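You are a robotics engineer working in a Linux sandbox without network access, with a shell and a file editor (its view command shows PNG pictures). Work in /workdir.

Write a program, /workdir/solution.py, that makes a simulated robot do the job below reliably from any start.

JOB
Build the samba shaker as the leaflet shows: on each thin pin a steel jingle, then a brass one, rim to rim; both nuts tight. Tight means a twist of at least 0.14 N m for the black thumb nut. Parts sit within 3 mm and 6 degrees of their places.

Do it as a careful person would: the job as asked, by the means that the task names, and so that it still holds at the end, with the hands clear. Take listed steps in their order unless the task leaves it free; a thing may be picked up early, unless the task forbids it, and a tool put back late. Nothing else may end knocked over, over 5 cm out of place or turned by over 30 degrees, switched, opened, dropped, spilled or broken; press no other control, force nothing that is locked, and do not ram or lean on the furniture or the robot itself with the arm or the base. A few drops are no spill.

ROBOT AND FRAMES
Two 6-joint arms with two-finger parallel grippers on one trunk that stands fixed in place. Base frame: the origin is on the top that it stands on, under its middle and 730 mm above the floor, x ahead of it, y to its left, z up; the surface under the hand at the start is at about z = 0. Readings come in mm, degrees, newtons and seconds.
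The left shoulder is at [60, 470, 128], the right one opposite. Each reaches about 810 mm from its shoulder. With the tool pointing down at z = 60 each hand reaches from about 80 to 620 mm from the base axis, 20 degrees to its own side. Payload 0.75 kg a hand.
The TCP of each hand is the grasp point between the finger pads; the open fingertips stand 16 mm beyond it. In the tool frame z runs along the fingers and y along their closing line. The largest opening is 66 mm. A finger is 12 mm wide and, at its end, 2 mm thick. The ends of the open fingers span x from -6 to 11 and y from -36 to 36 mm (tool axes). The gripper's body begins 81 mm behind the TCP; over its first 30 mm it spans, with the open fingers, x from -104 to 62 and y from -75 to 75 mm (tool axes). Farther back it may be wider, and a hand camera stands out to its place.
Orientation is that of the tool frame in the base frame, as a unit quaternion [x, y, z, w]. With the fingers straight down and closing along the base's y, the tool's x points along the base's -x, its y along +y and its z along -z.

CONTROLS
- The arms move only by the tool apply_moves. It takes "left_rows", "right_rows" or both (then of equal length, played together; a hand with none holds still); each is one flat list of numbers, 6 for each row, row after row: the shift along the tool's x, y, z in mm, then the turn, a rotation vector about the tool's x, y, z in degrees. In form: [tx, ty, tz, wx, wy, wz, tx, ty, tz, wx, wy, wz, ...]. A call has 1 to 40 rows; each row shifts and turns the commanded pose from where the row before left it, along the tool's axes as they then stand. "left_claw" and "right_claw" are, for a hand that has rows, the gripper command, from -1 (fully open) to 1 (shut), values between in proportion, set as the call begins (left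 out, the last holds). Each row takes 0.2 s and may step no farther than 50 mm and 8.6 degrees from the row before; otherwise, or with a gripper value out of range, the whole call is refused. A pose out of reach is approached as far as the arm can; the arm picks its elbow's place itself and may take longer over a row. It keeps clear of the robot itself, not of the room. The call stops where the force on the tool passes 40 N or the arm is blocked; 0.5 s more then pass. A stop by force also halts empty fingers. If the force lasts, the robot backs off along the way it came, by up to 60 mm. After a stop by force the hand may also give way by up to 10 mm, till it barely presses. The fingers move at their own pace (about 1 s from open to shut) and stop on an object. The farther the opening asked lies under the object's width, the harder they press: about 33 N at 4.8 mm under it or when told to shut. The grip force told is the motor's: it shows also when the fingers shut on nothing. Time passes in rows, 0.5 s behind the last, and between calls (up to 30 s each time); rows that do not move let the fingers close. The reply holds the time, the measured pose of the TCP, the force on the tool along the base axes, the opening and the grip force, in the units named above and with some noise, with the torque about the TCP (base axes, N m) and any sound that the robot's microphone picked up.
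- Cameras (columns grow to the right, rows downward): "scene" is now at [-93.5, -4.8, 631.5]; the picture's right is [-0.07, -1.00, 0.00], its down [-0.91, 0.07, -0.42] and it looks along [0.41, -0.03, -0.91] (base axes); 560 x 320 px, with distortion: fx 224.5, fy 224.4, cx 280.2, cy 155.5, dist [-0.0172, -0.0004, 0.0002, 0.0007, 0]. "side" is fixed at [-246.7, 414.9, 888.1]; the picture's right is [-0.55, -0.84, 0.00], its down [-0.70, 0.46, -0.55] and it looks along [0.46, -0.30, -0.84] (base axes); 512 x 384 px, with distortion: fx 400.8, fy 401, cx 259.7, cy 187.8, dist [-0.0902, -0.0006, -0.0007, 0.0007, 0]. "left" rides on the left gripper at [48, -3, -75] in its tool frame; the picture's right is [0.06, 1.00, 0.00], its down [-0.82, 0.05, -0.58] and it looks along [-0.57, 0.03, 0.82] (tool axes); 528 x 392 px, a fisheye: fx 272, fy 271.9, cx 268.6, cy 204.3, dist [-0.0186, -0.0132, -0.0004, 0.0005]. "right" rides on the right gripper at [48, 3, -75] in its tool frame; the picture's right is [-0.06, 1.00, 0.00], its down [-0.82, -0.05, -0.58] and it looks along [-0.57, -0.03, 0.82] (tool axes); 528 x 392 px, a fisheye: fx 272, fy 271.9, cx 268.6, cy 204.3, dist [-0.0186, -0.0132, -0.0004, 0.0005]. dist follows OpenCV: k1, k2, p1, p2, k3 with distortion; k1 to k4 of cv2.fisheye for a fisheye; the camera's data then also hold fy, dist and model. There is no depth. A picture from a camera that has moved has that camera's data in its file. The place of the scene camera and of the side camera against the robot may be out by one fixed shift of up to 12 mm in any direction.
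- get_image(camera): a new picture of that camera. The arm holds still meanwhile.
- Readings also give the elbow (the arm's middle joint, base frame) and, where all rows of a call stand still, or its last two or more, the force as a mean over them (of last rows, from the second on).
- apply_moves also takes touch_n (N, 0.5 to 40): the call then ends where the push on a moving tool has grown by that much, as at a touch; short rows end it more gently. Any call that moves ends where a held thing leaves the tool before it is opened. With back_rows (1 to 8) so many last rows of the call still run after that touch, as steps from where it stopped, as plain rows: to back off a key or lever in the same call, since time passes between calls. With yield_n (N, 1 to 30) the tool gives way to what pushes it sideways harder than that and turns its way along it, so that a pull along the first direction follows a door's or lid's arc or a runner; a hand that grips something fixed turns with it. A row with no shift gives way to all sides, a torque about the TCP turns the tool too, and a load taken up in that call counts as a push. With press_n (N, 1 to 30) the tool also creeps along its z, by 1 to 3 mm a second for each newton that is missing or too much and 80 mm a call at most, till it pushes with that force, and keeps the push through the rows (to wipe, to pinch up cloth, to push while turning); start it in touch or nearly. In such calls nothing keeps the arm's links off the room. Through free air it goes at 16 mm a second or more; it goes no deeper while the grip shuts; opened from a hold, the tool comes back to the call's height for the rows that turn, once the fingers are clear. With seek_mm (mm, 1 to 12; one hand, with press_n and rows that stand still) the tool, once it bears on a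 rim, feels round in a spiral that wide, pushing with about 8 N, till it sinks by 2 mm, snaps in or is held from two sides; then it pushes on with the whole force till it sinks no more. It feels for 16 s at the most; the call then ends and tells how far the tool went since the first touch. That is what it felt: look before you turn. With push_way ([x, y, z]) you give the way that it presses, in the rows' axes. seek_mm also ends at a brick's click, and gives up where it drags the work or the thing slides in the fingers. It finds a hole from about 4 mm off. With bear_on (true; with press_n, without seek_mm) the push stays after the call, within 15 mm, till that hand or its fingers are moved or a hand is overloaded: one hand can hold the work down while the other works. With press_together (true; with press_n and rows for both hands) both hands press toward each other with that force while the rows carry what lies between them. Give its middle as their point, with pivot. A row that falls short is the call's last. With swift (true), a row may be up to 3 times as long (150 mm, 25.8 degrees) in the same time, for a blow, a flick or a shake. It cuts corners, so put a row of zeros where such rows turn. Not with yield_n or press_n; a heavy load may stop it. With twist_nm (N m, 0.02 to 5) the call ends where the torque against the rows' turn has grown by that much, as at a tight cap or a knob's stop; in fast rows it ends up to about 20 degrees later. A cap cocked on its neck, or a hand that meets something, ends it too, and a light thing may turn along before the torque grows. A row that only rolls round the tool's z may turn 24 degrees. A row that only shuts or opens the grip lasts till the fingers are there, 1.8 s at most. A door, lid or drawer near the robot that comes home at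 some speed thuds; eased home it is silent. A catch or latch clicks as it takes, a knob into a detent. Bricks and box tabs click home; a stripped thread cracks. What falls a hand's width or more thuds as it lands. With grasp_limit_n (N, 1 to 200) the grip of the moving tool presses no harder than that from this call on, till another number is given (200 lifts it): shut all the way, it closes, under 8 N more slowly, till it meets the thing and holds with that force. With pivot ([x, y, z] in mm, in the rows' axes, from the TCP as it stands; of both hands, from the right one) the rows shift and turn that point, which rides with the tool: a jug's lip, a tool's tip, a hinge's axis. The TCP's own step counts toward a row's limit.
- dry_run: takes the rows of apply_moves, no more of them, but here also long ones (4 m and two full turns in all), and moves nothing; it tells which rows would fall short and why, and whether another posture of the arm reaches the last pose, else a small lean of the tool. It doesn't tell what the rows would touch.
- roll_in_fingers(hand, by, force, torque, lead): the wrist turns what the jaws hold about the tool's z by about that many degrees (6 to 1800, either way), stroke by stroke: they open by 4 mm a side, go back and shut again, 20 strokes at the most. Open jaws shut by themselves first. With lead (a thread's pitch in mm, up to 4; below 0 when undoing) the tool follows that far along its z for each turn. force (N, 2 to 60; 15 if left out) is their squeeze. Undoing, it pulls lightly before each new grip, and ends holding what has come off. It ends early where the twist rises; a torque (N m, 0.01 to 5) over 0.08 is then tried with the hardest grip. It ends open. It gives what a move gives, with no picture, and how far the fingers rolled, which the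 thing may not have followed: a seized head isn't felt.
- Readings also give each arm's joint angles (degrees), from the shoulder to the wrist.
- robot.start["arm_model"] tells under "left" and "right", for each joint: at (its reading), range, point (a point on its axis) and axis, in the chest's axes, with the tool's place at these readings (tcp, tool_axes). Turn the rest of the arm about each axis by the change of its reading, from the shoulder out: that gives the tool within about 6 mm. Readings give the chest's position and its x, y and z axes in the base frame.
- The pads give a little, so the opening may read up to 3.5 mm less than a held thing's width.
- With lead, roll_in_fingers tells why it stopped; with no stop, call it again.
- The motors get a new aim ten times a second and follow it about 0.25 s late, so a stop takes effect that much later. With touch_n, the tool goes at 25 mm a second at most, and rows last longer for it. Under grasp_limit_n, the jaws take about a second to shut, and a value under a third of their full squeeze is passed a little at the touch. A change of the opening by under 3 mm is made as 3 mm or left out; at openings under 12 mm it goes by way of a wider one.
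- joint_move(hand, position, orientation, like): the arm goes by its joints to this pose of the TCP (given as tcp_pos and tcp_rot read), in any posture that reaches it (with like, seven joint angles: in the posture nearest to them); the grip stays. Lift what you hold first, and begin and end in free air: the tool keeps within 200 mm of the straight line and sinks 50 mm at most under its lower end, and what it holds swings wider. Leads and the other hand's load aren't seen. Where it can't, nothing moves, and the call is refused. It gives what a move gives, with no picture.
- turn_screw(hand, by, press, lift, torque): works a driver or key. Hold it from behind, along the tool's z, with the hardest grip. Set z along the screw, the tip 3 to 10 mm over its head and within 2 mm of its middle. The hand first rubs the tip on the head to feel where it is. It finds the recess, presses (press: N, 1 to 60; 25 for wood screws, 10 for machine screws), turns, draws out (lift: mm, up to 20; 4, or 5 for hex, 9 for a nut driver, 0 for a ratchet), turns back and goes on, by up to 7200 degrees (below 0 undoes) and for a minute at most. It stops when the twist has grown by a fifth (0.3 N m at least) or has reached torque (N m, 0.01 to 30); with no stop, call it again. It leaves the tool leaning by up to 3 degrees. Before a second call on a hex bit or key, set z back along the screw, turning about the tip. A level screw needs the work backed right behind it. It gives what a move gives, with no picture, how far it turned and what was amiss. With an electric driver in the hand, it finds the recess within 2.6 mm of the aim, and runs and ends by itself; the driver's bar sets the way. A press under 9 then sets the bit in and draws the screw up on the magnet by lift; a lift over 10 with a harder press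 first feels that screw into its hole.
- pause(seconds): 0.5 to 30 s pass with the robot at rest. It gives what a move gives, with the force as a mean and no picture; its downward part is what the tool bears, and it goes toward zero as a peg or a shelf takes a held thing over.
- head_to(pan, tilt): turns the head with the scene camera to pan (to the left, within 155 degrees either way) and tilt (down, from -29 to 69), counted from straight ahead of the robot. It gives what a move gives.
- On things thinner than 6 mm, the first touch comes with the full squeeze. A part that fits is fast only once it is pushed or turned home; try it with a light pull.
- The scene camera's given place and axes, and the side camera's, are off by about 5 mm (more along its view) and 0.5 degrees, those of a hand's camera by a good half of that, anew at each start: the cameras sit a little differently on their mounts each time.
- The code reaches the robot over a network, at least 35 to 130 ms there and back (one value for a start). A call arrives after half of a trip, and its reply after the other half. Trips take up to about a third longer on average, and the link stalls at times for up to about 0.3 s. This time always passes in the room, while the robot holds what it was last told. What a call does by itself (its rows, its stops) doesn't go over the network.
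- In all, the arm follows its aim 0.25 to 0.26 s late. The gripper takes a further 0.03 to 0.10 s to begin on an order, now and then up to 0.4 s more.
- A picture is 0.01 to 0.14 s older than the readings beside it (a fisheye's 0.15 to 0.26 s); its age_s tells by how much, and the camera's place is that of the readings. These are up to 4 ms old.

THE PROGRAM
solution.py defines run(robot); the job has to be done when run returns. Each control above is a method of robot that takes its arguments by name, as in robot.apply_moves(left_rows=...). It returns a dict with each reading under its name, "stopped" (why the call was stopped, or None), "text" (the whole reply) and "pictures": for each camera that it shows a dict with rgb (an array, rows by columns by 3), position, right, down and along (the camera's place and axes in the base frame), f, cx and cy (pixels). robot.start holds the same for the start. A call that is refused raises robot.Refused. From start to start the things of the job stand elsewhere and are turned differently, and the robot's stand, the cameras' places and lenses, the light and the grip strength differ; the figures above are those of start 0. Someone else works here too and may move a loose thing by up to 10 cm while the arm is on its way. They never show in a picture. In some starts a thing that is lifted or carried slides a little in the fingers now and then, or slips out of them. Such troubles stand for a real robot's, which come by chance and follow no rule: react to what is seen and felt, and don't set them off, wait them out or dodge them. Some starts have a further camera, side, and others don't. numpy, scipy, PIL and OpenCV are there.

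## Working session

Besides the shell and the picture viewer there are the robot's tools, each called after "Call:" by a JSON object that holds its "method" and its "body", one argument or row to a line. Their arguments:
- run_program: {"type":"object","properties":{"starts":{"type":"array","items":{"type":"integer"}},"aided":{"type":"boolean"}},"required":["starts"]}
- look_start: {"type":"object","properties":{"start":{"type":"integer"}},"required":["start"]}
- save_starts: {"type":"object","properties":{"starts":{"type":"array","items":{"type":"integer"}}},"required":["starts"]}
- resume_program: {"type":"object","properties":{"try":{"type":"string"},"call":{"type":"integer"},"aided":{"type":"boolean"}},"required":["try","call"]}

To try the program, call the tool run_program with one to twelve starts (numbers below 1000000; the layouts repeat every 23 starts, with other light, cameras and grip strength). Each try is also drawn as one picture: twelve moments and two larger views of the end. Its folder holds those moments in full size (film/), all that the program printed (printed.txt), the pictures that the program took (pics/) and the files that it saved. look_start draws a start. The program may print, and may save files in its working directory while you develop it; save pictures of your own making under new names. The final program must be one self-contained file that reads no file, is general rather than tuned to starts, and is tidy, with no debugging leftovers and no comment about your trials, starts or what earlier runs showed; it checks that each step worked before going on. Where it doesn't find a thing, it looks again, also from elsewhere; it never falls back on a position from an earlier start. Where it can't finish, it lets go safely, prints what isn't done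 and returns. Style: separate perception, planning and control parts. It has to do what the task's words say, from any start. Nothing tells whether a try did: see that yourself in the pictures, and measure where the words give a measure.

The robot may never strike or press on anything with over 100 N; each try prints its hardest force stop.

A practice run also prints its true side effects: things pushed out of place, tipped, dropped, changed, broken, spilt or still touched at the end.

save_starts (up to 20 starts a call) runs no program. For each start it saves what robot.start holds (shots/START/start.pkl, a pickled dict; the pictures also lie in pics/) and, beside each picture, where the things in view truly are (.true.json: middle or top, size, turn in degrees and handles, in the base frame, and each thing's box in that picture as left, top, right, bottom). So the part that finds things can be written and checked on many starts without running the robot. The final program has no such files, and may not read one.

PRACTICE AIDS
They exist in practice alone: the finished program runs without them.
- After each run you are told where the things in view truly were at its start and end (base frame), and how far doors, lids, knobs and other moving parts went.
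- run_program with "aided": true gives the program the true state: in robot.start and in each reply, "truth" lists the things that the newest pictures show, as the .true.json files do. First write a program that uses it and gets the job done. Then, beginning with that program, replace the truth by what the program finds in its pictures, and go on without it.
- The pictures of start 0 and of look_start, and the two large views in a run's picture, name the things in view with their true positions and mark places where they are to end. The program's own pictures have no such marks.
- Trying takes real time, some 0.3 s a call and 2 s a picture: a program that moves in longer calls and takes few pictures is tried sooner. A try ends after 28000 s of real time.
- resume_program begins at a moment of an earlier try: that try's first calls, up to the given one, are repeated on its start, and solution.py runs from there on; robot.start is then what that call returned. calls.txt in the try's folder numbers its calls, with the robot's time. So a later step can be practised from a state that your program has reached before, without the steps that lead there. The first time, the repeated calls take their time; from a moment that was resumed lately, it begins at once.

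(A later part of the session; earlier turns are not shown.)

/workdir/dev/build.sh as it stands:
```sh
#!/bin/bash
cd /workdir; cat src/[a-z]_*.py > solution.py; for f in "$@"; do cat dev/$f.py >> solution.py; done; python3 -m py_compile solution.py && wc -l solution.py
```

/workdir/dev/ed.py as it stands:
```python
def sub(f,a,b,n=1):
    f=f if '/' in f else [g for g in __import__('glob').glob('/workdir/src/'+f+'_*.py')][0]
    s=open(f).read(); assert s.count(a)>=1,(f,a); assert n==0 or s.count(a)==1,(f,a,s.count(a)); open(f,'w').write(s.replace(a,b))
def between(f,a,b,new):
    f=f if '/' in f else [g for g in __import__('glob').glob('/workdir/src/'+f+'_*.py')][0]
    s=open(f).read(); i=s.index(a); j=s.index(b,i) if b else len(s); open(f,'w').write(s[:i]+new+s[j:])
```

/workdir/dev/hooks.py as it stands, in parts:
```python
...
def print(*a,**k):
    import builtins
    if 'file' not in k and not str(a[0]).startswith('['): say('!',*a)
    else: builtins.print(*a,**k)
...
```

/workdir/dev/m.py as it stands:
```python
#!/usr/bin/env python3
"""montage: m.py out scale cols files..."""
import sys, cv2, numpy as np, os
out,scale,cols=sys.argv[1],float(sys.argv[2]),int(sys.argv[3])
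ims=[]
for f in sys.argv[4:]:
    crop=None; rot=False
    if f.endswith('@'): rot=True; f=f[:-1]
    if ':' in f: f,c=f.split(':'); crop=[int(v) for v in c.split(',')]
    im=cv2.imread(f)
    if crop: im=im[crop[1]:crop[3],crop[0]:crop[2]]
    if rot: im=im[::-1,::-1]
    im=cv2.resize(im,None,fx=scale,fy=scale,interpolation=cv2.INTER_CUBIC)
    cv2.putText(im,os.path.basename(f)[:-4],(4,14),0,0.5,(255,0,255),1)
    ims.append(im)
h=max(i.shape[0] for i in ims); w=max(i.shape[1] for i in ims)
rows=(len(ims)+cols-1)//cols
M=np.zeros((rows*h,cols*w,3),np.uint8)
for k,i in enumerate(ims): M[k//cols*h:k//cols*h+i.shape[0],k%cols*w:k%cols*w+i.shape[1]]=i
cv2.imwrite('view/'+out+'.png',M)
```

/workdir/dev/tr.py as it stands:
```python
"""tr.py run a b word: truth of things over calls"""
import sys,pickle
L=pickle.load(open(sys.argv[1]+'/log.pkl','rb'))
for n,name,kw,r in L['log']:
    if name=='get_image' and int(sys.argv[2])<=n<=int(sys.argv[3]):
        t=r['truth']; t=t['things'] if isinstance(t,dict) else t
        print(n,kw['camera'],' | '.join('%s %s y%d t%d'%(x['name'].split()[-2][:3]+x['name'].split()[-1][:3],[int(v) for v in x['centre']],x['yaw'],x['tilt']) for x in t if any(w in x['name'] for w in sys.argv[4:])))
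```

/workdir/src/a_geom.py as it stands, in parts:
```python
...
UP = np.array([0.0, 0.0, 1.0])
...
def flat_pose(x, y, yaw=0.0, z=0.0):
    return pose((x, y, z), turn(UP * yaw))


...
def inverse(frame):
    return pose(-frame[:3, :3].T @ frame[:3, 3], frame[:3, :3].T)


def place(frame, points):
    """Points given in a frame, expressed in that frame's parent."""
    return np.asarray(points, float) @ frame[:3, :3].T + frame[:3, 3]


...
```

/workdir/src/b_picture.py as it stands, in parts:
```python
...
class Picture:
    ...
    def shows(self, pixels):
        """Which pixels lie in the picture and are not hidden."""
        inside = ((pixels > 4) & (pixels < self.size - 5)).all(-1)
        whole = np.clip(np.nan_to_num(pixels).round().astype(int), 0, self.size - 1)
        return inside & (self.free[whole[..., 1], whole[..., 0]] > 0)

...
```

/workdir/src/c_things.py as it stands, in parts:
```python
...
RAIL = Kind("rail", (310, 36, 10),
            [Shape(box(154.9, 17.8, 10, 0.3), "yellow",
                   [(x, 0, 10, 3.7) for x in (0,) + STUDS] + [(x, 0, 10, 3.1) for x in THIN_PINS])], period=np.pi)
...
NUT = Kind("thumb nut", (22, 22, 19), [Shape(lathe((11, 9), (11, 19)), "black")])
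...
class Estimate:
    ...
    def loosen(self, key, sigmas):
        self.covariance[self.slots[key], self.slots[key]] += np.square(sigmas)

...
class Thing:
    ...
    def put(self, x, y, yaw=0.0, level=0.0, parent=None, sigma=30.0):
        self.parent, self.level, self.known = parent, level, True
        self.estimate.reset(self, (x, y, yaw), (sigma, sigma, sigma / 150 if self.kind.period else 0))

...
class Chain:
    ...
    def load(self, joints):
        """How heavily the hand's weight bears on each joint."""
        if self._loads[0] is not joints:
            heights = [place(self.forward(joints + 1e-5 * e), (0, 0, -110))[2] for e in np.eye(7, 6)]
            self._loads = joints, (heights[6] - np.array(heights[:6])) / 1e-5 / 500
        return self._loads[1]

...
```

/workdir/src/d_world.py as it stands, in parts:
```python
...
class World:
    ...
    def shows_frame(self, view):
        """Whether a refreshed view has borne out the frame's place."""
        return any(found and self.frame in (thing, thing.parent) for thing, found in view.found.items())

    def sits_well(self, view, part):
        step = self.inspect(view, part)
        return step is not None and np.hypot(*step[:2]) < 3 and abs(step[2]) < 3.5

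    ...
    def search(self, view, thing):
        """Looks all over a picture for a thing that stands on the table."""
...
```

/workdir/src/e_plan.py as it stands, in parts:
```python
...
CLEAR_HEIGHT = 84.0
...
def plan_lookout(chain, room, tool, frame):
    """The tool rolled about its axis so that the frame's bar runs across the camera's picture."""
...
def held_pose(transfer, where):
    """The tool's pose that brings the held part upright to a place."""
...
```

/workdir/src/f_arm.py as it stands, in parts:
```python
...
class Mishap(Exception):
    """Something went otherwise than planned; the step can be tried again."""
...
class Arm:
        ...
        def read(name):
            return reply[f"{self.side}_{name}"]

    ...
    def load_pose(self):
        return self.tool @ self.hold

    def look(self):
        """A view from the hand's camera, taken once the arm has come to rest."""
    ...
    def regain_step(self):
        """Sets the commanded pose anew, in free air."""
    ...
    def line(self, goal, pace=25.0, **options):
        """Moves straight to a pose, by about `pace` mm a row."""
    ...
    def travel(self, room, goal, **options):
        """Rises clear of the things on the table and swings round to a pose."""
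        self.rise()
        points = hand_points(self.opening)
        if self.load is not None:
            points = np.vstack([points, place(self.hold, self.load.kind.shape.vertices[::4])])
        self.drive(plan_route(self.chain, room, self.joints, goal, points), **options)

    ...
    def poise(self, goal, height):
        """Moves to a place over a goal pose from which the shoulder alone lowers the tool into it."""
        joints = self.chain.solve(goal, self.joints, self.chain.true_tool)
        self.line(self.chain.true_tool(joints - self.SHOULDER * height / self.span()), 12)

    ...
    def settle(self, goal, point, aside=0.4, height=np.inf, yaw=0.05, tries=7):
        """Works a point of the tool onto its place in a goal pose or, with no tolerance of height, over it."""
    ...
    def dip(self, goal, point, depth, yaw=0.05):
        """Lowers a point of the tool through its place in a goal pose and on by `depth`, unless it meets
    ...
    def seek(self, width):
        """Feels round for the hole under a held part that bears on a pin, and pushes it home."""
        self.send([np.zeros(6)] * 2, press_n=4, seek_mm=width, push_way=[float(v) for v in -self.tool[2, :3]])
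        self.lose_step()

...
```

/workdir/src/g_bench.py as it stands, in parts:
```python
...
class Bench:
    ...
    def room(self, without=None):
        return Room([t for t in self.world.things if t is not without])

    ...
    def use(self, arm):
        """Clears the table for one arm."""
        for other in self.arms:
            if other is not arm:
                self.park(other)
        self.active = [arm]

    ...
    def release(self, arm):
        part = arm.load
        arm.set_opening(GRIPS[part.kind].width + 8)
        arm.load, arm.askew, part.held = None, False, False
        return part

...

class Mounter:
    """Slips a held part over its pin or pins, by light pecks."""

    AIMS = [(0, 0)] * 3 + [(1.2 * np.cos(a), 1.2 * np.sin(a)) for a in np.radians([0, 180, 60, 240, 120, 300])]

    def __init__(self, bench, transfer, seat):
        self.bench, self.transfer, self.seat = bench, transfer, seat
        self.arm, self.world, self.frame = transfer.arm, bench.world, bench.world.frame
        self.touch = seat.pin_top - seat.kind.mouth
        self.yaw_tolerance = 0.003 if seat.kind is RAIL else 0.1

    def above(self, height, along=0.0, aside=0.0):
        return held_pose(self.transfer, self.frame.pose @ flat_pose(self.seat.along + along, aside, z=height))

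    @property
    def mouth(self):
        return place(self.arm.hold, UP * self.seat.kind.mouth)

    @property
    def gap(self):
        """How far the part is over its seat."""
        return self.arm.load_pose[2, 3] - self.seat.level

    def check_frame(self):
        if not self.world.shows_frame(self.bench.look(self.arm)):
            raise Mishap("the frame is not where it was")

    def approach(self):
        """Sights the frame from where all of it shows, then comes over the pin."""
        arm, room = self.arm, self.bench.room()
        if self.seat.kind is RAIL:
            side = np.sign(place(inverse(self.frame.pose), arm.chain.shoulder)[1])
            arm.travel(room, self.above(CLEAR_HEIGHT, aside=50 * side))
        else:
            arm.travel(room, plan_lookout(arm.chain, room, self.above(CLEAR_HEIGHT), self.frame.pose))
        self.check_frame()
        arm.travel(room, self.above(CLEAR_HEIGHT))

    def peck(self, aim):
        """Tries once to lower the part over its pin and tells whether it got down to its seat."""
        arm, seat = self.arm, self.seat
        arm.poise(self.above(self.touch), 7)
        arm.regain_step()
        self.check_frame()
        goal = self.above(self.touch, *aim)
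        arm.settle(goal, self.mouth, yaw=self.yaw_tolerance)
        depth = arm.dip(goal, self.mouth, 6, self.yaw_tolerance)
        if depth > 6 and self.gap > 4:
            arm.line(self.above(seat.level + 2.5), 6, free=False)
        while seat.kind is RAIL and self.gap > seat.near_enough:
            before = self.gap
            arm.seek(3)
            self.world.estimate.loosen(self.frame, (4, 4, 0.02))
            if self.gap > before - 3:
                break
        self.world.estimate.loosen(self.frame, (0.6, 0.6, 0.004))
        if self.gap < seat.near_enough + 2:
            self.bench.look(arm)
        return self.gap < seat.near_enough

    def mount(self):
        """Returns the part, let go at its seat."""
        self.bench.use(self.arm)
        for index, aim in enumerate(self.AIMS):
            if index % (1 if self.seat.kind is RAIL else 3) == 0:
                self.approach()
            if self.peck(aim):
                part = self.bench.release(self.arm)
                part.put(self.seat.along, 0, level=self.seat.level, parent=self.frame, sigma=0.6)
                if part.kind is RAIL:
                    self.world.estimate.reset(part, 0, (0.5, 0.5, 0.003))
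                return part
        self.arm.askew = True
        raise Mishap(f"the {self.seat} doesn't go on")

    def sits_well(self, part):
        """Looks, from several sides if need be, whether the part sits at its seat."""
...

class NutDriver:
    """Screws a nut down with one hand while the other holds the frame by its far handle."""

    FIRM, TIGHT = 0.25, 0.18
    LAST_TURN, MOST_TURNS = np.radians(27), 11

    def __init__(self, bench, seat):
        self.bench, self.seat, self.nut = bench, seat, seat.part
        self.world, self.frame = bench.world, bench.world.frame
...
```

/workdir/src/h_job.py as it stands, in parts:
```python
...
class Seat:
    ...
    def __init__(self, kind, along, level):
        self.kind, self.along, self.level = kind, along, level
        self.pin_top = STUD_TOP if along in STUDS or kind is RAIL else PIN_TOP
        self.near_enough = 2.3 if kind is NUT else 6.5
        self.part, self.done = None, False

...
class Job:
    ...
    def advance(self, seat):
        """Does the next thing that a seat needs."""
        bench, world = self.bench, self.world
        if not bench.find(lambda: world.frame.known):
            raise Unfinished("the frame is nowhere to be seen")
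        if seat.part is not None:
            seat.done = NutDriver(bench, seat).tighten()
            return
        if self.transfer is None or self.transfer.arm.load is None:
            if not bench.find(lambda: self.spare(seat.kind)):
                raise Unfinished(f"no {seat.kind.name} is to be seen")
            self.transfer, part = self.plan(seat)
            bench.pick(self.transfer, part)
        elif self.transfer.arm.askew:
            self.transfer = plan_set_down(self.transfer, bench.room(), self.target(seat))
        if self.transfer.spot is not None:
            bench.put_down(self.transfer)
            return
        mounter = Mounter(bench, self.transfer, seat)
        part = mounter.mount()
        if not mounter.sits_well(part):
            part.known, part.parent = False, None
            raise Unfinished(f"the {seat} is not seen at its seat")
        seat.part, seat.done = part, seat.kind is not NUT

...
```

View /workdir/view/m1.png

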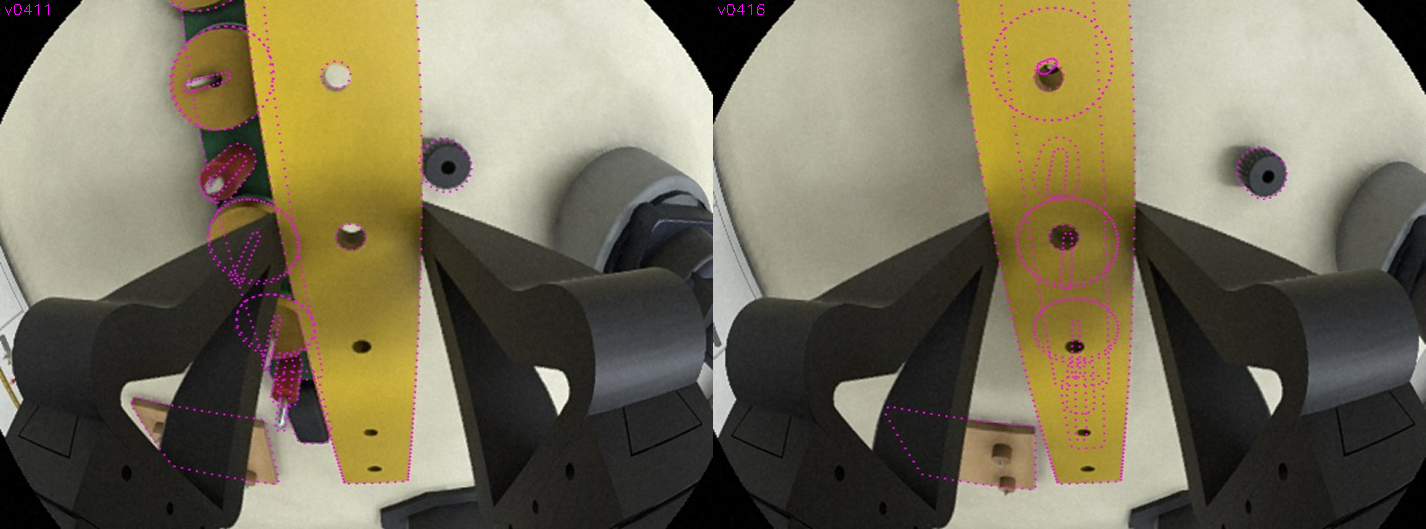

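```bash
cd /workdir && cat > /tmp/e3.py <<'EOF'
exec(open('dev/ed.py').read())
between('g','class Mounter:','    def sits_well(','''class Mounter:
    """Slips a held part over its pin, by light pecks."""

    AIMS = [(0, 0)] * 3 + [(1.2 * np.cos(a), 1.2 * np.sin(a)) for a in np.radians([0, 180, 60, 240, 120, 300])]
    PECKS_PER_APPROACH, YAW_TOLERANCE, ENTRY = 3, 0.1, 8.5

    def __init__(self, bench, transfer, seat):
        self.bench, self.transfer, self.seat = bench, transfer, seat
        self.arm, self.world, self.frame = transfer.arm, bench.world, bench.world.frame
        self.touch = seat.pin_top - seat.kind.mouth

    def above(self, height, along=0.0, aside=0.0):
        return held_pose(self.transfer, self.frame.pose @ flat_pose(self.seat.along + along, aside, z=height))

    @property
    def mouth(self):
        return place(self.arm.hold, UP * self.seat.kind.mouth)

    @property
    def gap(self):
        """How far the part is over its seat."""
        return self.arm.load_pose[2, 3] - self.seat.level

    def check_frame(self):
        if not self.world.shows_frame(self.bench.look(self.arm)):
            raise Mishap("the frame is not where it was")

    def lookout(self):
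        """A pose near the seat from which the whole frame shows."""
        return plan_lookout(self.arm.chain, self.bench.room(), self.above(CLEAR_HEIGHT), self.frame.pose)

    def look_closely(self):
        self.check_frame()

    def lower(self, aim):
        """Lowers the part through the top of its pin and, if it gets in, on to just over its seat."""
        arm, goal = self.arm, self.above(self.touch, *aim)
        arm.settle(goal, self.mouth, yaw=self.YAW_TOLERANCE)
        if arm.dip(goal, self.mouth, self.ENTRY, self.YAW_TOLERANCE) > self.ENTRY and self.gap > 4:
            arm.line(self.above(self.seat.level + 2.5), 6, free=False)

    def peck(self, aim):
        """Tries once to bring the part down to its seat and tells whether it is there."""
        self.arm.poise(self.above(self.touch), 7)
        self.arm.regain_step()
        self.look_closely()
        self.lower(aim)
        self.world.estimate.loosen(self.frame, (0.6, 0.6, 0.004))
        if self.gap < self.seat.near_enough + 2:
            self.bench.look(self.arm)
        return abs(self.gap) < self.seat.near_enough

    def mount(self):
        """Returns the part, let go at its seat."""
        arm, bench = self.arm, self.bench
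        bench.use(arm)
        for index, aim in enumerate(self.AIMS):
            if index % self.PECKS_PER_APPROACH == 0:
                arm.travel(bench.room(), self.lookout())
                self.check_frame()
                arm.travel(bench.room(), self.above(CLEAR_HEIGHT))
            if self.peck(aim):
                part = bench.release(arm)
                part.put(self.seat.along, 0, level=self.seat.level, parent=self.frame, sigma=0.6)
                return part
        arm.askew = True
        raise Mishap(f"the {self.seat} doesn't go on")

''')
sub('g','''class NutDriver:''','''class RailMounter(Mounter):
    """The rail hides the frame from above and has seven holes to meet, so it is felt into place."""

    PECKS_PER_APPROACH, YAW_TOLERANCE = 1, 0.003

    def lookout(self):
        side = np.sign(place(inverse(self.frame.pose), self.arm.chain.shoulder)[1])
        return self.above(CLEAR_HEIGHT, aside=50 * side)

    def look_closely(self):
        self.bench.look(self.arm)

    def lower(self, aim):
        super().lower(aim)
        before = np.inf
        while 5 < self.gap < before - 3:
            before = self.gap
            self.arm.seek(3)
            self.world.estimate.loosen(self.frame, (4, 4, 0.02))
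        if self.gap < 5 and self.arm.in_step:
            self.arm.dip(self.above(self.seat.level), self.mouth, 5)


class NutDriver:''')
sub('h','self.near_enough = 2.3 if kind is NUT else 6.5','self.near_enough = {NUT: 2.3, RAIL: 4.5}.get(kind, 6.5)')
sub('h','mounter = Mounter(bench','mounter = (RailMounter if seat.kind is RAIL else Mounter)(bench')
sub('c','sigma / 150 if self.kind.period','sigma / 160 if self.kind.period')
EOF
python3 /tmp/e3.py; dev/build.sh hooks
```

```text
1904 solution.py
```

Call:
{"method": "run_program", "body": {
  "starts": [1,3,4,5,6,7],
  "aided": true
}}

```text
start 1: the program ran to its end; ended at 1055 s after 702 calls; force stops 0; side effects: none; picture: runs/022_start1/film.png
truly, at the start (base frame, mm): green shaker frame middle [309.0, -30.0, 32.0], turned -90.0 degrees; steel jingle middle [413.0, 197.0, 28.0], turned -84.0 degrees; steel jingle middle [491.0, 205.0, 28.0], turned -84.0 degrees; steel jingle middle [421.0, 120.0, 28.0], turned -84.0 degrees; steel jingle middle [499.0, 128.0, 28.0], turned -84.0 degrees; brass jingle middle [375.0, -342.0, 23.0], turned -91.0 degrees; brass jingle middle [453.0, -343.0, 23.0], turned -91.0 degrees; brass jingle middle [374.0, -420.0, 23.0], turned -91.0 degrees; brass jingle middle [452.0, -421.0, 23.0], turned -91.0 degrees; red spacer middle [124.0, 122.0, 15.0], turned 178.0 degrees; red spacer middle [224.0, -107.0, 15.0], turned -128.0 degrees; red spacer middle [222.0, -506.0, 15.0], turned -86.0 degrees; yellow top rail middle [444.0, -102.0, 5.0], turned -67.0 degrees; black thumb nut middle [358.0, -559.0, 10.0], turned -104.0 degrees; black thumb nut middle [297.0, -354.0, 10.0], turned -16.0 degrees; jingle peg board middle [456.0, 162.0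, 16.0], turned -84.0 degrees
truly, at the end (base frame, mm): green shaker frame middle [308.0, -34.0, 32.0], turned -92.0 degrees; steel jingle middle [306.0, -129.0, 16.0], turned -129.0 degrees; steel jingle middle [310.0, 6.0, 16.0], turned -145.0 degrees; steel jingle middle [308.0, -75.0, 16.0], turned -123.0 degrees; steel jingle middle [311.0, 62.0, 16.0], turned -136.0 degrees; brass jingle middle [308.0, -73.0, 23.0], turned -69.0 degrees; brass jingle middle [312.0, 61.0, 23.0], turned -45.0 degrees; brass jingle middle [306.0, -128.0, 23.0], turned -37.0 degrees; brass jingle middle [310.0, 6.0, 23.0], turned -43.0 degrees; red spacer middle [312.0, 101.0, 27.0], turned -179.0 degrees; red spacer middle [305.0, -170.0, 27.0], turned -134.0 degrees; yellow top rail middle [308.0, -33.0, 46.0], turned -92.0 degrees; black thumb nut middle [312.0, 101.0, 61.0], turned -36.0 degrees; black thumb nut middle [305.0, -169.0, 61.0], turned -4.0 degrees; jingle peg board middle [410.0, -383.0, 16.0], turned -90.0 degrees
[416] ! Trying again: the rail is not where it was
[423] ! Trying again: the rail is not where it was
[429] ! Trying again: the rail is not where it was
[575] ! snug 0.26 friction 0.04 level 52.1
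[690] ! snug 0.29 friction 0.06 level 52.1
[702] END robot t 1055 real 1726 cpu 58

start 3: the program ran to its end; ended at 592 s after 475 calls; force stops 0; side effects: none; picture: runs/022_start3/film.png
truly, at the start (base frame, mm): green shaker frame middle [265.0, 0.0, 32.0], turned -90.0 degrees; steel jingle middle [354.0, 312.0, 28.0], turned -99.0 degrees; steel jingle middle [431.0, 299.0, 28.0], turned -99.0 degrees; steel jingle middle [342.0, 235.0, 28.0], turned -99.0 degrees; steel jingle middle [419.0, 222.0, 28.0], turned -99.0 degrees; brass jingle middle [328.0, -175.0, 23.0], turned -88.0 degrees; brass jingle middle [406.0, -173.0, 23.0], turned -88.0 degrees; brass jingle middle [331.0, -253.0, 23.0], turned -88.0 degrees; brass jingle middle [409.0, -250.0, 23.0], turned -88.0 degrees; red spacer middle [386.0, 115.0, 15.0], turned -44.0 degrees; red spacer middle [250.0, 322.0, 15.0], turned -93.0 degrees; red spacer middle [560.0, -232.0, 15.0], turned 54.0 degrees; yellow top rail middle [131.0, -57.0, 5.0], turned 99.0 degrees; black thumb nut middle [186.0, -297.0, 10.0], turned 80.0 degrees; black thumb nut middle [423.0, -331.0, 10.0], turned -39.0 degrees; jingle peg board middle [369.0, -213.0, 16.0], turned -88.0 degrees
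truly, at the end (base frame, mm): green shaker frame middle [265.0, 3.0, 32.0], turned -90.0 degrees; steel jingle middle [266.0, -92.0, 16.0], turned -158.0 degrees; steel jingle middle [264.0, 43.0, 16.0], turned -155.0 degrees; steel jingle middle [264.0, -37.0, 16.0], turned -143.0 degrees; steel jingle middle [265.0, 98.0, 16.0], turned -157.0 degrees; brass jingle middle [265.0, -37.0, 23.0], turned -69.0 degrees; brass jingle middle [265.0, 99.0, 23.0], turned -60.0 degrees; brass jingle middle [263.0, -91.0, 24.0], turned -68.0 degrees; brass jingle middle [264.0, 44.0, 23.0], turned -52.0 degrees; red spacer middle [264.0, 139.0, 27.0], turned -68.0 degrees; red spacer middle [264.0, 4.0, 27.0], turned -124.0 degrees; red spacer middle [264.0, -133.0, 27.0], turned 95.0 degrees; yellow top rail middle [265.0, 3.0, 47.0], turned 90.0 degrees; black thumb nut middle [250.0, -148.0, 62.0], turned 144.0 degrees; black thumb nut middle [423.0, -331.0, 10.0], turned -39.0 degrees; jingle peg board middle [367.0, -214.0, 16.0], turned -88.0 degrees
Traceback (most recent call last):
  File "solution.py", line 1829, in f
    r=f0(self,*a,**k)
  File "solution.py", line 1782, in fill
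    self.advance(seat)
    ~~~~~~~~~~~~^^^^^^
  File "solution.py", line 1772, in advance
    raise Unfinished(f"the {seat} is not seen at its seat")
sol.Unfinished: the thumb nut at -135 mm along the frame is not seen at its seat
[475] END robot t 592 real 559 cpu 44

start 4: the program ran to its end; ended at 324 s after 208 calls; force stops 0; side effects: none; picture: runs/022_start4/film.png
truly, at the start (base frame, mm): green shaker frame middle [293.0, -42.0, 32.0], turned 93.0 degrees; steel jingle middle [401.0, 258.0, 28.0], turned -100.0 degrees; steel jingle middle [478.0, 245.0, 28.0], turned -100.0 degrees; steel jingle middle [388.0, 181.0, 28.0], turned -100.0 degrees; steel jingle middle [465.0, 168.0, 28.0], turned -100.0 degrees; brass jingle middle [424.0, -317.0, 23.0], turned -78.0 degrees; brass jingle middle [500.0, -301.0, 23.0], turned -78.0 degrees; brass jingle middle [440.0, -394.0, 23.0], turned -78.0 degrees; brass jingle middle [516.0, -377.0, 23.0], turned -78.0 degrees; red spacer middle [162.0, 197.0, 15.0], turned 122.0 degrees; red spacer middle [209.0, 94.0, 15.0], turned 107.0 degrees; red spacer middle [486.0, -182.0, 15.0], turned 71.0 degrees; yellow top rail middle [390.0, -43.0, 5.0], turned -79.0 degrees; black thumb nut middle [267.0, -365.0, 10.0], turned 34.0 degrees; black thumb nut middle [206.0, -481.0, 10.0], turned -88.0 degrees; jingle peg board middle [433.0, 213.0, 16.0], turned -100.0 degrees
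truly, at the end (base frame, mm): green shaker frame middle [293.0, -42.0, 32.0], turned 93.0 degrees; steel jingle middle [298.0, -136.0, 16.0], turned -143.0 degrees; steel jingle middle [377.0, 75.0, 14.0], turned -84.0 degrees; steel jingle middle [294.0, -81.0, 16.0], turned -132.0 degrees; steel jingle middle [290.0, -2.0, 16.0], turned -148.0 degrees; brass jingle middle [424.0, -317.0, 23.0], turned -78.0 degrees; brass jingle middle [500.0, -301.0, 23.0], turned -78.0 degrees; brass jingle middle [440.0, -394.0, 23.0], turned -78.0 degrees; brass jingle middle [516.0, -377.0, 23.0], turned -78.0 degrees; red spacer middle [162.0, 197.0, 15.0], turned 122.0 degrees; red spacer middle [209.0, 94.0, 15.0], turned 107.0 degrees; red spacer middle [486.0, -182.0, 15.0], turned 71.0 degrees; yellow top rail middle [390.0, -43.0, 5.0], turned -79.0 degrees; black thumb nut middle [267.0, -365.0, 10.0], turned 34.0 degrees; black thumb nut middle [206.0, -481.0, 10.0], turned -88.0 degrees
[141]    STOPPED apply_moves stopped in row 13 (left hand): the held thing left the tool; the commanded pose is now the measured one
[141] ! Trying again: stopped in row 13 (left hand): the held thing left the tool; the commanded pose is now the measured one
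Traceback (most recent call last):
  File "solution.py", line 1829, in f
    r=f0(self,*a,**k)
  File "solution.py", line 1782, in fill
    self.advance(seat)
    ~~~~~~~~~~~~^^^^^^
  File "solution.py", line 1760, in advance
    raise Unfinished(f"no {seat.kind.name} is to be seen")
sol.Unfinished: no steel jingle is to be seen
[208] END robot t 324 real 258 cpu 27

start 5: the program ran to its end; ended at 1239 s after 891 calls; force stops 0; side effects: none; picture: runs/022_start5/film.png
truly, at the start (base frame, mm): green shaker frame middle [313.0, -126.0, 32.0], turned -90.0 degrees; steel jingle middle [402.0, 194.0, 28.0], turned -93.0 degrees; steel jingle middle [480.0, 189.0, 28.0], turned -93.0 degrees; steel jingle middle [397.0, 116.0, 28.0], turned -93.0 degrees; steel jingle middle [475.0, 112.0, 28.0], turned -93.0 degrees; brass jingle middle [408.0, -317.0, 23.0], turned -89.0 degrees; brass jingle middle [486.0, -316.0, 23.0], turned -89.0 degrees; brass jingle middle [409.0, -395.0, 23.0], turned -89.0 degrees; brass jingle middle [487.0, -394.0, 23.0], turned -89.0 degrees; red spacer middle [222.0, 10.0, 15.0], turned -148.0 degrees; red spacer middle [562.0, 192.0, 15.0], turned -153.0 degrees; red spacer middle [271.0, -403.0, 15.0], turned -105.0 degrees; yellow top rail middle [422.0, -104.0, 5.0], turned -81.0 degrees; black thumb nut middle [111.0, -282.0, 10.0], turned 56.0 degrees; black thumb nut middle [135.0, -334.0, 10.0], turned 107.0 degrees; jingle peg board middle [439.0, 153.0, 16.0], turned -93.0 degrees
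truly, at the end (base frame, mm): green shaker frame middle [310.0, -136.0, 32.0], turned -90.0 degrees; steel jingle middle [310.0, -230.0, 16.0], turned -131.0 degrees; steel jingle middle [310.0, -96.0, 16.0], turned -141.0 degrees; steel jingle middle [311.0, -175.0, 16.0], turned -126.0 degrees; steel jingle middle [309.0, -41.0, 16.0], turned -146.0 degrees; brass jingle middle [311.0, -176.0, 23.0], turned -62.0 degrees; brass jingle middle [310.0, -40.0, 23.0], turned -93.0 degrees; brass jingle middle [310.0, -230.0, 23.0], turned -54.0 degrees; brass jingle middle [310.0, -95.0, 23.0], turned -59.0 degrees; red spacer middle [311.0, -271.0, 27.0], turned -150.0 degrees; red spacer middle [310.0, -1.0, 27.0], turned 167.0 degrees; red spacer middle [310.0, -136.0, 27.0], turned -52.0 degrees; yellow top rail middle [310.0, -136.0, 46.0], turned -90.0 degrees; black thumb nut middle [309.0, -1.0, 61.0], turned 39.0 degrees; black thumb nut middle [310.0, -271.0, 61.0], turned 79.0 degrees; jingle peg board middle [446.0, -356.0, 16.0], turned -90.0 degrees
[490]    STOPPED apply_moves stopped in row 2 (right hand): it sank and bears again, or is held from two sides; the commanded pose is now the measured one
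[618] ! snug 0.25 friction 0.04 level 52.1
[764] ! Trying again: the thumb nut at +135 mm along the frame doesn't go on
[880] ! snug 0.25 friction 0.05 level 52.1
[891] END robot t 1239 real 1973 cpu 80

start 6: the program ran to its end; ended at 1081 s after 739 calls; force stops 1, the hardest at 40 N; side effects: none; picture: runs/022_start6/film.png
truly, at the start (base frame, mm): green shaker frame middle [265.0, -157.0, 32.0], turned -91.0 degrees; steel jingle middle [300.0, 204.0, 28.0], turned -90.0 degrees; steel jingle middle [378.0, 205.0, 28.0], turned -90.0 degrees; steel jingle middle [300.0, 126.0, 28.0], turned -90.0 degrees; steel jingle middle [378.0, 127.0, 28.0], turned -90.0 degrees; brass jingle middle [340.0, -322.0, 23.0], turned -90.0 degrees; brass jingle middle [418.0, -322.0, 23.0], turned -90.0 degrees; brass jingle middle [341.0, -400.0, 23.0], turned -90.0 degrees; brass jingle middle [419.0, -400.0, 23.0], turned -90.0 degrees; red spacer middle [367.0, -109.0, 15.0], turned -74.0 degrees; red spacer middle [123.0, -127.0, 15.0], turned -77.0 degrees; red spacer middle [92.0, -175.0, 15.0], turned -139.0 degrees; yellow top rail middle [168.0, 55.0, 5.0], turned 90.0 degrees; black thumb nut middle [209.0, -179.0, 10.0], turned 107.0 degrees; black thumb nut middle [151.0, -184.0, 10.0], turned 30.0 degrees; jingle peg board middle [339.0, 165.0, 16.0], turned -90.0 degrees
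truly, at the end (base frame, mm): green shaker frame middle [328.0, -86.0, 32.0], turned -107.0 degrees; steel jingle middle [315.0, -124.0, 16.0], turned -160.0 degrees; steel jingle middle [339.0, -49.0, 16.0], turned -148.0 degrees; steel jingle middle [300.0, -178.0, 16.0], turned -98.0 degrees; steel jingle middle [356.0, 4.0, 16.0], turned -142.0 degrees; brass jingle middle [315.0, -124.0, 23.0], turned -59.0 degrees; brass jingle middle [355.0, 5.0, 23.0], turned -62.0 degrees; brass jingle middle [298.0, -177.0, 23.0], turned -76.0 degrees; brass jingle middle [339.0, -48.0, 23.0], turned -75.0 degrees; red spacer middle [367.0, 43.0, 27.0], turned -70.0 degrees; red spacer middle [288.0, -215.0, 27.0], turned -100.0 degrees; yellow top rail middle [329.0, -86.0, 46.0], turned 72.0 degrees; black thumb nut middle [368.0, 43.0, 61.0], turned 146.0 degrees; black thumb nut middle [288.0, -215.0, 61.0], turned -26.0 degrees; jingle peg board middle [375.0, -363.0, 16.0], turned -89.0 degrees
[594] ! snug 0.28 friction 0.05 level 52.1
[641]    STOPPED apply_moves stopped in row 2 (left hand): the force on the tool passed its limit at 40 N (the readings are from after the stop); the commanded pose is now the measured one
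[641] ! Trying again: stopped in row 2 (left hand): the force on the tool passed its limit at 40 N (the readings are from after the stop); the commanded pose is now the measured one
[650] ! Trying again: the frame is not where it was
[728] ! snug 0.29 friction 0.04 level 52.1
[739] END robot t 1081 real 1734 cpu 66

start 7: the program ran to its end; ended at 1161 s after 779 calls; force stops 0; side effects: none; picture: runs/022_start7/film.png
truly, at the start (base frame, mm): green shaker frame middle [252.0, -81.0, 32.0], turned -89.0 degrees; steel jingle middle [352.0, 225.0, 28.0], turned -105.0 degrees; steel jingle middle [428.0, 205.0, 28.0], turned -105.0 degrees; steel jingle middle [332.0, 150.0, 28.0], turned -105.0 degrees; steel jingle middle [408.0, 130.0, 28.0], turned -105.0 degrees; brass jingle middle [336.0, -326.0, 23.0], turned -90.0 degrees; brass jingle middle [414.0, -326.0, 23.0], turned -90.0 degrees; brass jingle middle [336.0, -404.0, 23.0], turned -90.0 degrees; brass jingle middle [414.0, -404.0, 23.0], turned -90.0 degrees; red spacer middle [139.0, 233.0, 15.0], turned -134.0 degrees; red spacer middle [118.0, -103.0, 15.0], turned -111.0 degrees; red spacer middle [269.0, -383.0, 15.0], turned 158.0 degrees; yellow top rail middle [357.0, -102.0, 5.0], turned 92.0 degrees; black thumb nut middle [200.0, -443.0, 10.0], turned -11.0 degrees; black thumb nut middle [52.0, -209.0, 10.0], turned -146.0 degrees; jingle peg board middle [380.0, 177.0, 16.0], turned -105.0 degrees
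truly, at the end (base frame, mm): green shaker frame middle [253.0, -71.0, 32.0], turned -89.0 degrees; steel jingle middle [253.0, -166.0, 16.0], turned -141.0 degrees; steel jingle middle [252.0, -31.0, 16.0], turned -155.0 degrees; steel jingle middle [253.0, -112.0, 16.0], turned -134.0 degrees; steel jingle middle [252.0, 23.0, 16.0], turned -143.0 degrees; brass jingle middle [255.0, -166.0, 23.0], turned -47.0 degrees; brass jingle middle [252.0, -31.0, 23.0], turned -50.0 degrees; brass jingle middle [253.0, 24.0, 23.0], turned -88.0 degrees; brass jingle middle [254.0, -111.0, 23.0], turned -56.0 degrees; red spacer middle [252.0, 64.0, 27.0], turned -135.0 degrees; red spacer middle [254.0, -207.0, 27.0], turned -127.0 degrees; red spacer middle [252.0, -72.0, 27.0], turned -146.0 degrees; yellow top rail middle [253.0, -71.0, 46.0], turned 91.0 degrees; black thumb nut middle [254.0, -206.0, 61.0], turned 20.0 degrees; black thumb nut middle [251.0, 64.0, 61.0], turned 178.0 degrees; jingle peg board middle [371.0, -368.0, 16.0], turned -89.0 degrees
[220]    STOPPED apply_moves stopped in row 15 (right hand): the held thing left the tool; the commanded pose is now the measured one
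[220] ! Trying again: stopped in row 15 (right hand): the held thing left the tool; the commanded pose is now the measured one
[508]    STOPPED apply_moves stopped in row 2 (right hand): it sank and bears again, or is held from two sides; the commanded pose is now the measured one
[649] ! snug 0.26 friction 0.05 level 52.0
[768] ! snug 0.30 friction 0.07 level 52.1
[779] END robot t 1161 real 1885 cpu 68
```

```bash
cd /workdir && cat > dev/pk.py <<'EOF'
"""pk.py runs: pecks per seat"""
import sys,re
for run in sys.argv[1:]:
    out=[]; 
    for l in open(run+'/log.txt'):
        if 'PLAN' in l:
            m=re.search(r't=\d+ (\w+) .*?at (\S+) mm.* cost \S+ (\w+) tilt (\d+)',l)
            if m: out.append('%s%s%s%s:'%(m[1][:2],m[3][0].upper(),m[4] if m[4]!='0' else '','v' if 'via' in l else ''))
        if 'PECK' in l: out[-1]+='+' if 'True' in l else '-'
        if 'Trying' in l and out: out[-1]+='!'
    print(run[5:],' '.join(out))
EOF
python3 dev/pk.py runs/022_start*; sed -n '/PLAN.*thumb/,$p' runs/022_start3/log.txt | cut -c1-200
```

```text
022_start1 stL25:-+ stL13:+ stL:+ stL7:+ brR:+ brR:+ brR:+ brR13:+ spR:+ spR:+ spL:+ raR:! raR:! raR:! raR:+ thR:+ thR19:+
022_start3 stL13:+ stL:+ stL:+ stL:+ brR:+ brR:+ brR:+ brR13:+ spL:+ spR:+ spL:+ raL:+ thR:-+
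022_start4 stLv: stR:+ stL13:+ stL:! stL:+
022_start5 stLv: stR:+ stLv: stR:+ stL19:+ stL7:+ brR:+ brR:+ brR:+ brR:+ spR:+ spR:+ spL7:+ raR:+ thR:+ thR:---------! thR:+
022_start6 stR25:+ stLv: stR:+ stL19:+ stL7:+ brR:+ brR:+ brR:+ brR:+ spR:+ spR:+ spR:+ raR:+ thR:+ thR:+!!
022_start7 stLv: stR:+ stL19:-+ stL:+ stL:+ brR:! brR:-+ brR:+ brR:+ brR:+ spR:+ spR:+ spL:+ raR:+ thR:-+ thR7:+
[427] PLAN t=534 thumb nut at -135 mm along the frame cost 1.6 right tilt 0 from [ 181.3 -296.2    0. ] head 55 59 to [ 263.3 -130.3   57.4] 
[431]    look right z 103  peg 0.96  | fra 0.90 [ 0.1 -0.1 -0. ] | rai 0.76 [ 0.7 -1.   0. ] | spa 0.92 [-0.1  0.4  0.1]
[431]    measure thu 1.00 [5.3 2.  0.2]
[434]    look right z 43  peg 0.85  | fra 0.81 [-0.3  0.1  0.1] | rai 0.67 [ 0.1 -0.6 -0.1] | spa 0.95 [0.2 0.2 0.5]
[434]    measure thu 0.83 [-0.   0.1 -0.5]
[436]    settle True 1 [-0.3 -0.2 -0.2] rot [0.1 0.1 0.1]
[437]    opening 0 -> 20.8
[440]    look right z 109 hold 0.92/0.90 [ 0.  -0.1 24.9] tilt [0.1 0.1] peg 0.94  | fra 0.90 [ 0.2 -0.1  0.1] | rai 0.95 [ 0.4 -0.7  0.2] | spa 0.92 [0.4 0.2 0.2]
[443]    look right z 108 hold 0.64/0.72 [ 0.1 -0.  25.1] tilt [0.1 0.1] peg 0.91  | fra 0.96 [ 0.1  0.5 -0.5] | rai 0.75 [-0.7  0.9  0.4]
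[447]    look right z 95 hold 0.59/0.77 [ 0.1 -0.  25.1] tilt [0.1 0.1] peg 0.91  | peg 0.97  | fra!!! 0.51 [ 0.   0.3 -0.2] | rai 0.95 [-0.2  0.7  0.6]
[448]    settle True 1 [0.7 0.4 7.1] rot [ 0.5 -0.3 -0. ]
[451]    dip [ 0.2  0.4 -1.9] rot [-0.4  0.2  0.1] F [-2.3 -2.9  5.8]
[453]    look right z 84 hold 0.54/0.79 [-2.1  0.2 29. ] tilt [-3.1 -0.1] peg 0.96  | peg 0.98  | fra 0.53 [ 0.6  0.5 -0.3] | rai 0.99 [-0.1 -0.2  0.5]
[453]    PECK thumb nut False gap -2.8
[456]    look right z 99 hold 0.74/0.74 [-2.  -0.1 29.1] tilt [-3.1 -0.2] peg 0.91  | peg 0.98  | fra 0.67 [ 0.5  0.4 -0.3] | rai 0.90 [-0.2 -0.4  0.4]
[458]    settle True 2 [0.8 0.8 6.7] rot [ 0.9 -0.6  0.2]
[463]    dip [-0.5  0.4 -5. ] rot [-0.7  0.2  0.5] F [-3.2 -5.3  6.6]
[465]    look right z 87 hold 0.67/0.74 [-2.   0.  29.1] tilt [-3.1 -0.1] peg 0.91  | peg 0.98  | fra 0.67 [ 0.3  0.5 -0.2] | rai 0.99 [-0.2 -0.5  0.5]
[465]    PECK thumb nut True gap 0.6
[466]    opening 30 -> 29.8
[469]    look right z 105  peg 0.93  | peg 0.99  | fra!!! 0.47 [ 0.2 -0.3 -0.1] | rai 0.74 [-0.3 -0.   0.2]
[469]    inspect 0.04 None
[472]    look right z 114  peg 1.00  | fra 0.90 [ 0.1 -0.3 -0.2] | rai 0.60 [-0.4 -0.4  0.1]
[472]    inspect 0.02 None
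[475]    look right z 111  peg 0.99  | fra 0.55 [-0.8  0.1  0. ] | rai 0.80 [-0.3 -0.4  0.1]
[475]    inspect 0.02 None
[475] END robot t 592 real 559 cpu 44
```

```bash
cd /workdir && awk -F'[][]' '$2>=405 && $2<=445' runs/022_start1/log.txt | cut -c1-200; echo; awk -F'[][]' '$2>=622 && $2<=662' runs/022_start6/log.txt | cut -c1-200;  python3 dev/tr.py runs/022_start6 590 662 frame
```

```text
[405]    look left z 45 hold 0.65/0.61 [ 1.2  0.  30.3] tilt [1.4 0. ] peg 0.97  | fra 0.58 [-0.4  0.3 -0. ]
[405]    PECK spacer True gap 2.8
[406]    opening 24 -> 24.5
[409]    look left z 105  peg 0.99  | peg 1.00  | rai 0.96 [0.4 0.1 0.1] | fra 0.71 [-0.3 -0.6  0.3] | spa 0.86 [-0.  -0.5 -0.1]
[409]    inspect 0.86 [-0.2 -0.1 -0.4 -0.5  2.5 -0. ]
[409] PLAN t=518 rail at +0 mm along the frame cost 4.4 right tilt 0 from [ 444.2 -103.1    0. ] head 113 90 to [308.6 -33.1  42. ] 
[413]    look right z 103  peg 0.91  | rai 0.94 [-0.1  0.7  0.3] | fra 0.74 [0.1 0.3 0.2] | spa 0.72 [-0.1 -0.1 -0.1] | spa 0.81 [-0.2 -0.9  0.1]
[416]    look right z 34  peg 1.00  | rai!!! 0.00 [0. 0. 0.] | fra 0.97 [ 0.6  0.4 -0.5] | spa 0.64 [-0.   0.4  1.1]
[416] ! Trying again: the rail is not where it was
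[417]    opening 62.2 -> 62.3
[420]    overview missing []
[420] PLAN t=543 rail at +0 mm along the frame cost 4.4 right tilt 0 from [ 444.2 -103.     0. ] head 113 90 to [309.2 -33.2  42. ] 
[423]    look right z 103  peg 0.93  | rai!!! 0.68 [-30.8 -45.4  -0.2] | fra 0.71 [-0.6  0.7  0.3] | spa 0.80 [-0.4 -0.  -0. ] | spa 0.81 [-0.5 -0.7  0.1]
[423] ! Trying again: the rail is not where it was
[424]    opening 62.2 -> 62.3
[426]    overview missing []
[426] PLAN t=557 rail at +0 mm along the frame cost 4.4 right tilt 0 from [ 444.2 -103.     0. ] head 113 90 to [309.3 -33.2  42. ] 
[429]    look right z 103  peg 0.93  | rai!!! 0.70 [-30.5 -45.4  -0.3] | fra 0.71 [-0.4  0.7  0.2] | spa 0.80 [-0.4 -0.1 -0.1] | spa 0.81 [-0.5 -0.5  0.1]
[429] ! Trying again: the rail is not where it was
[430]    opening 62.2 -> 62.3
[432]    overview missing []
[432] PLAN t=572 rail at +0 mm along the frame cost 4.3 right tilt 0 from [ 416.1 -147.3    0. ] head 113 90 to [309.4 -33.2  42. ] 
[435]    look right z 104  peg 0.90  | rai 0.86 [-1.5 -1.3  0.4] | fra 0.69 [-0.5  1.7  0.4] | spa 0.90 [-0.8 -0.2  0. ] | spa 0.71 [ 0.1 -0.3 -0.5] | spa 0.96 [-0.6 -0.9  0. ]
[438]    look right z 34  peg 0.87  | rai 0.76 [-0.1 -0.2  0.6] | fra!!! 0.47 [ 0.7  0.4 -0.2] | spa 0.74 [-0.2 -0.2 -0.5]
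[443]    settle True 4 [ 0.7 -0.4  0.1] rot [ 0.  -0.4  0.2]
[444]    opening 0 -> 35.6

[622]    settle True 1 [0.2 1.1 5.3] rot [ 0.7 -0.3 -0.2]
[626]    dip [ 0.1 -0.2 -6.9] rot [-0.5  0.2 -0.2] F [-2.3 -7.   6.4]
[628]    look right z 81 hold 0.43/0.49 [-0.2 -0.1 24.8] tilt [-0.1  0.1] peg 0.90  | rai!!! 0.85 [0.  1.5 0.6]
[628]    PECK thumb nut True gap -1.3
[629]    opening 30 -> 30.2
[632]    look right z 104  peg 0.95  | rai 0.88 [ 0.  -0.5  0.3]
[632]    inspect 0.55 [ 0.4  0.2 -0.9 -0.7 -2.3 -0. ]
[636]    look left z 96  peg 0.86  | fra 0.90 [-0.5 -0.3  0.1] | rai 0.74 [-0.3 -0.1  0.3]
[639]    look left z 17  fra!!! 0.10 [ 2.2 -0.3  1.8] | rai!!! 0.03 [ 0.4 -0.   0.4] | spa!!! 0.00 [0. 0. 0.] | spa!!! 0.05 [ 0.2 -0.5 -0. ]
[641]    STOPPED apply_moves stopped in row 2 (left hand): the force on the tool passed its limit at 40 N (the readings are from after the stop); the commanded pose is now the measured one
[641] ! Trying again: stopped in row 2 (left hand): the force on the tool passed its limit at 40 N (the readings are from after the stop); the commanded pose is now the measured one
[642]    opening 55.5 -> 55.4
[647]    overview missing []
[650]    look left z 96  peg 0.82  | rai!!! 0.15 [ 2.9 -0.2  0.7]
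[650] ! Trying again: the frame is not where it was
[651]    opening 56.5 -> 56.4
[655]    overview missing []
[658]    look right z 102  peg 0.99  | peg 0.89  | fra 0.90 [-0.2  0.  -0.1] | rai 0.96 [ 0.2 -1.1  0.1]
[661]    look right z 49  peg 0.96  | fra 0.90 [0.  0.4 0.2] | rai 0.93 [-0.  -1.2  0.3] | spa 1.00 [2.1 5.5 0.4]
602 right shafra [259, -157, 32] y-92 t0
606 right shafra [259, -157, 32] y-92 t0
609 right shafra [259, -157, 32] y-92 t0
614 right shafra [259, -157, 32] y-92 t0
617 right shafra [259, -157, 32] y-92 t0
621 right shafra [259, -157, 32] y-92 t0
628 right shafra [259, -158, 32] y-92 t0
632 right shafra [259, -158, 32] y-92 t0
636 left shafra [259, -158, 32] y-92 t0
639 left shafra [269, -159, 32] y-95 t0
647 scene shafra [271, -159, 32] y-95 t0
650 left shafra [271, -159, 32] y-95 t0
655 scene shafra [329, -87, 32] y-107 t0
658 right shafra [329, -87, 32] y-107 t0
661 right shafra [329, -87, 32] y-107 t0
```

```bash
cd /workdir && R=runs/022_start6; python3 dev/m.py m1 0.62 3 $R/v0636.jpg $R/v0639.jpg $R/v0647.jpg:200,0,992,588 $R/v0650.jpg $R/v0655.jpg:200,0,992,588 $R/v0658.jpg; python3 - <<'EOF'
import pickle
L=pickle.load(open('/workdir/runs/022_start6/log.pkl','rb'))
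for n,nm,kw,r in L['log']:
    if 632<=n<=657 and 'left_tcp_pos' in r: print(n,nm,[k[:6] for k in kw],r['t'],r['left_tcp_pos'],r['left_contact_force'],r['right_tcp_pos'],r['right_contact_force'])
EOF
```

```text
633 apply_moves ['right_'] 852.0 [245.4, 599.5, 264.0] [1.4, -0.1, 1.0] [244.7, -594.8, 260.7] [2.2, -0.5, 2.4]
634 apply_moves ['left_r', 'left_c'] 859.6 [194.0, -100.9, 95.0] [-1.8, 4.3, 0.3] [243.7, -594.7, 260.3] [2.1, -0.8, 1.9]
635 pause ['second'] 860.7 [194.3, -100.9, 94.9] [-0.8, 4.9, -0.2] [243.7, -594.7, 260.3] [2.1, -0.9, 0.3]
637 apply_moves ['left_r'] 864.3 [199.6, -113.9, 15.4] [-2.1, 4.2, 6.0] [243.4, -594.7, 260.1] [1.4, 0.3, 1.3]
638 pause ['second'] 865.4 [199.6, -113.9, 15.4] [-3.1, 5.7, 5.1] [243.3, -594.7, 260.1] [2.9, -0.2, 0.8]
640 apply_moves ['left_r'] 872.7 [199.7, -114.1, 15.3] [-5.6, 16.8, 24.2] [242.8, -594.5, 259.7] [1.5, 0.0, 1.0]
641 apply_moves ['left_r'] 873.7 [199.9, -115.8, 15.4] [-0.6, -1.8, 0.6] [242.8, -594.5, 259.7] [0.3, -0.1, -0.4]
642 apply_moves ['left_r', 'left_c'] 874.6 [199.8, -115.7, 18.4] [-0.6, 6.5, -0.3] [242.8, -594.5, 259.7] [-0.6, 0.7, -0.3]
643 apply_moves ['left_r'] 876.2 [197.1, -98.6, 99.0] [-0.6, -0.1, -2.1] [242.8, -594.5, 259.7] [0.4, 1.2, 0.2]
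644 joint_move ['hand', 'positi', 'orient'] 877.0 [200.7, -97.2, 94.4] [0.5, 0.3, 1.6] [242.8, -594.5, 259.7] [0.0, -0.4, 0.5]
645 apply_moves ['left_r'] 877.9 [203.7, -93.1, 88.7] [-1.5, 3.4, 0.7] [242.8, -594.5, 259.7] [-0.2, -0.2, -1.6]
646 apply_moves ['left_r'] 884.9 [248.1, 604.9, 258.1] [2.3, 1.4, 2.1] [242.9, -594.6, 259.8] [-0.4, -0.4, -0.2]
648 apply_moves ['left_r', 'left_c'] 892.8 [192.7, -100.2, 94.3] [-1.9, 5.7, -0.8] [242.9, -594.7, 259.8] [0.2, -0.3, -0.4]
649 pause ['second'] 893.9 [192.7, -100.1, 94.3] [-0.7, 6.5, -0.6] [242.9, -594.7, 259.8] [-0.8, 0.2, -1.0]
651 apply_moves ['left_r', 'left_c'] 895.3 [193.1, -100.3, 86.9] [2.1, -6.4, 0.4] [242.9, -594.7, 259.8] [-0.9, -1.2, 0.0]
652 apply_moves ['left_r'] 896.1 [192.4, -94.9, 90.6] [-2.0, 3.4, 0.4] [242.9, -594.7, 259.8] [0.7, -0.1, -0.5]
653 apply_moves ['left_r'] 897.0 [193.5, -88.2, 75.1] [2.3, -7.8, -0.3] [242.9, -594.7, 259.8] [-0.6, 0.3, 0.7]
654 apply_moves ['left_r'] 904.5 [249.2, 603.5, 258.8] [2.7, 2.1, 1.9] [242.9, -594.7, 259.8] [-0.1, -0.1, 1.3]
656 apply_moves ['right_', 'right_'] 909.8 [248.3, 603.3, 258.4] [1.9, 1.5, 1.4] [273.8, -271.4, 101.6] [0.4, -0.1, 2.0]
657 pause ['second'] 910.9 [248.2, 603.2, 258.3] [1.8, 1.0, 1.6] [273.6, -271.5, 101.2] [1.0, -0.1, 1.7]
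```

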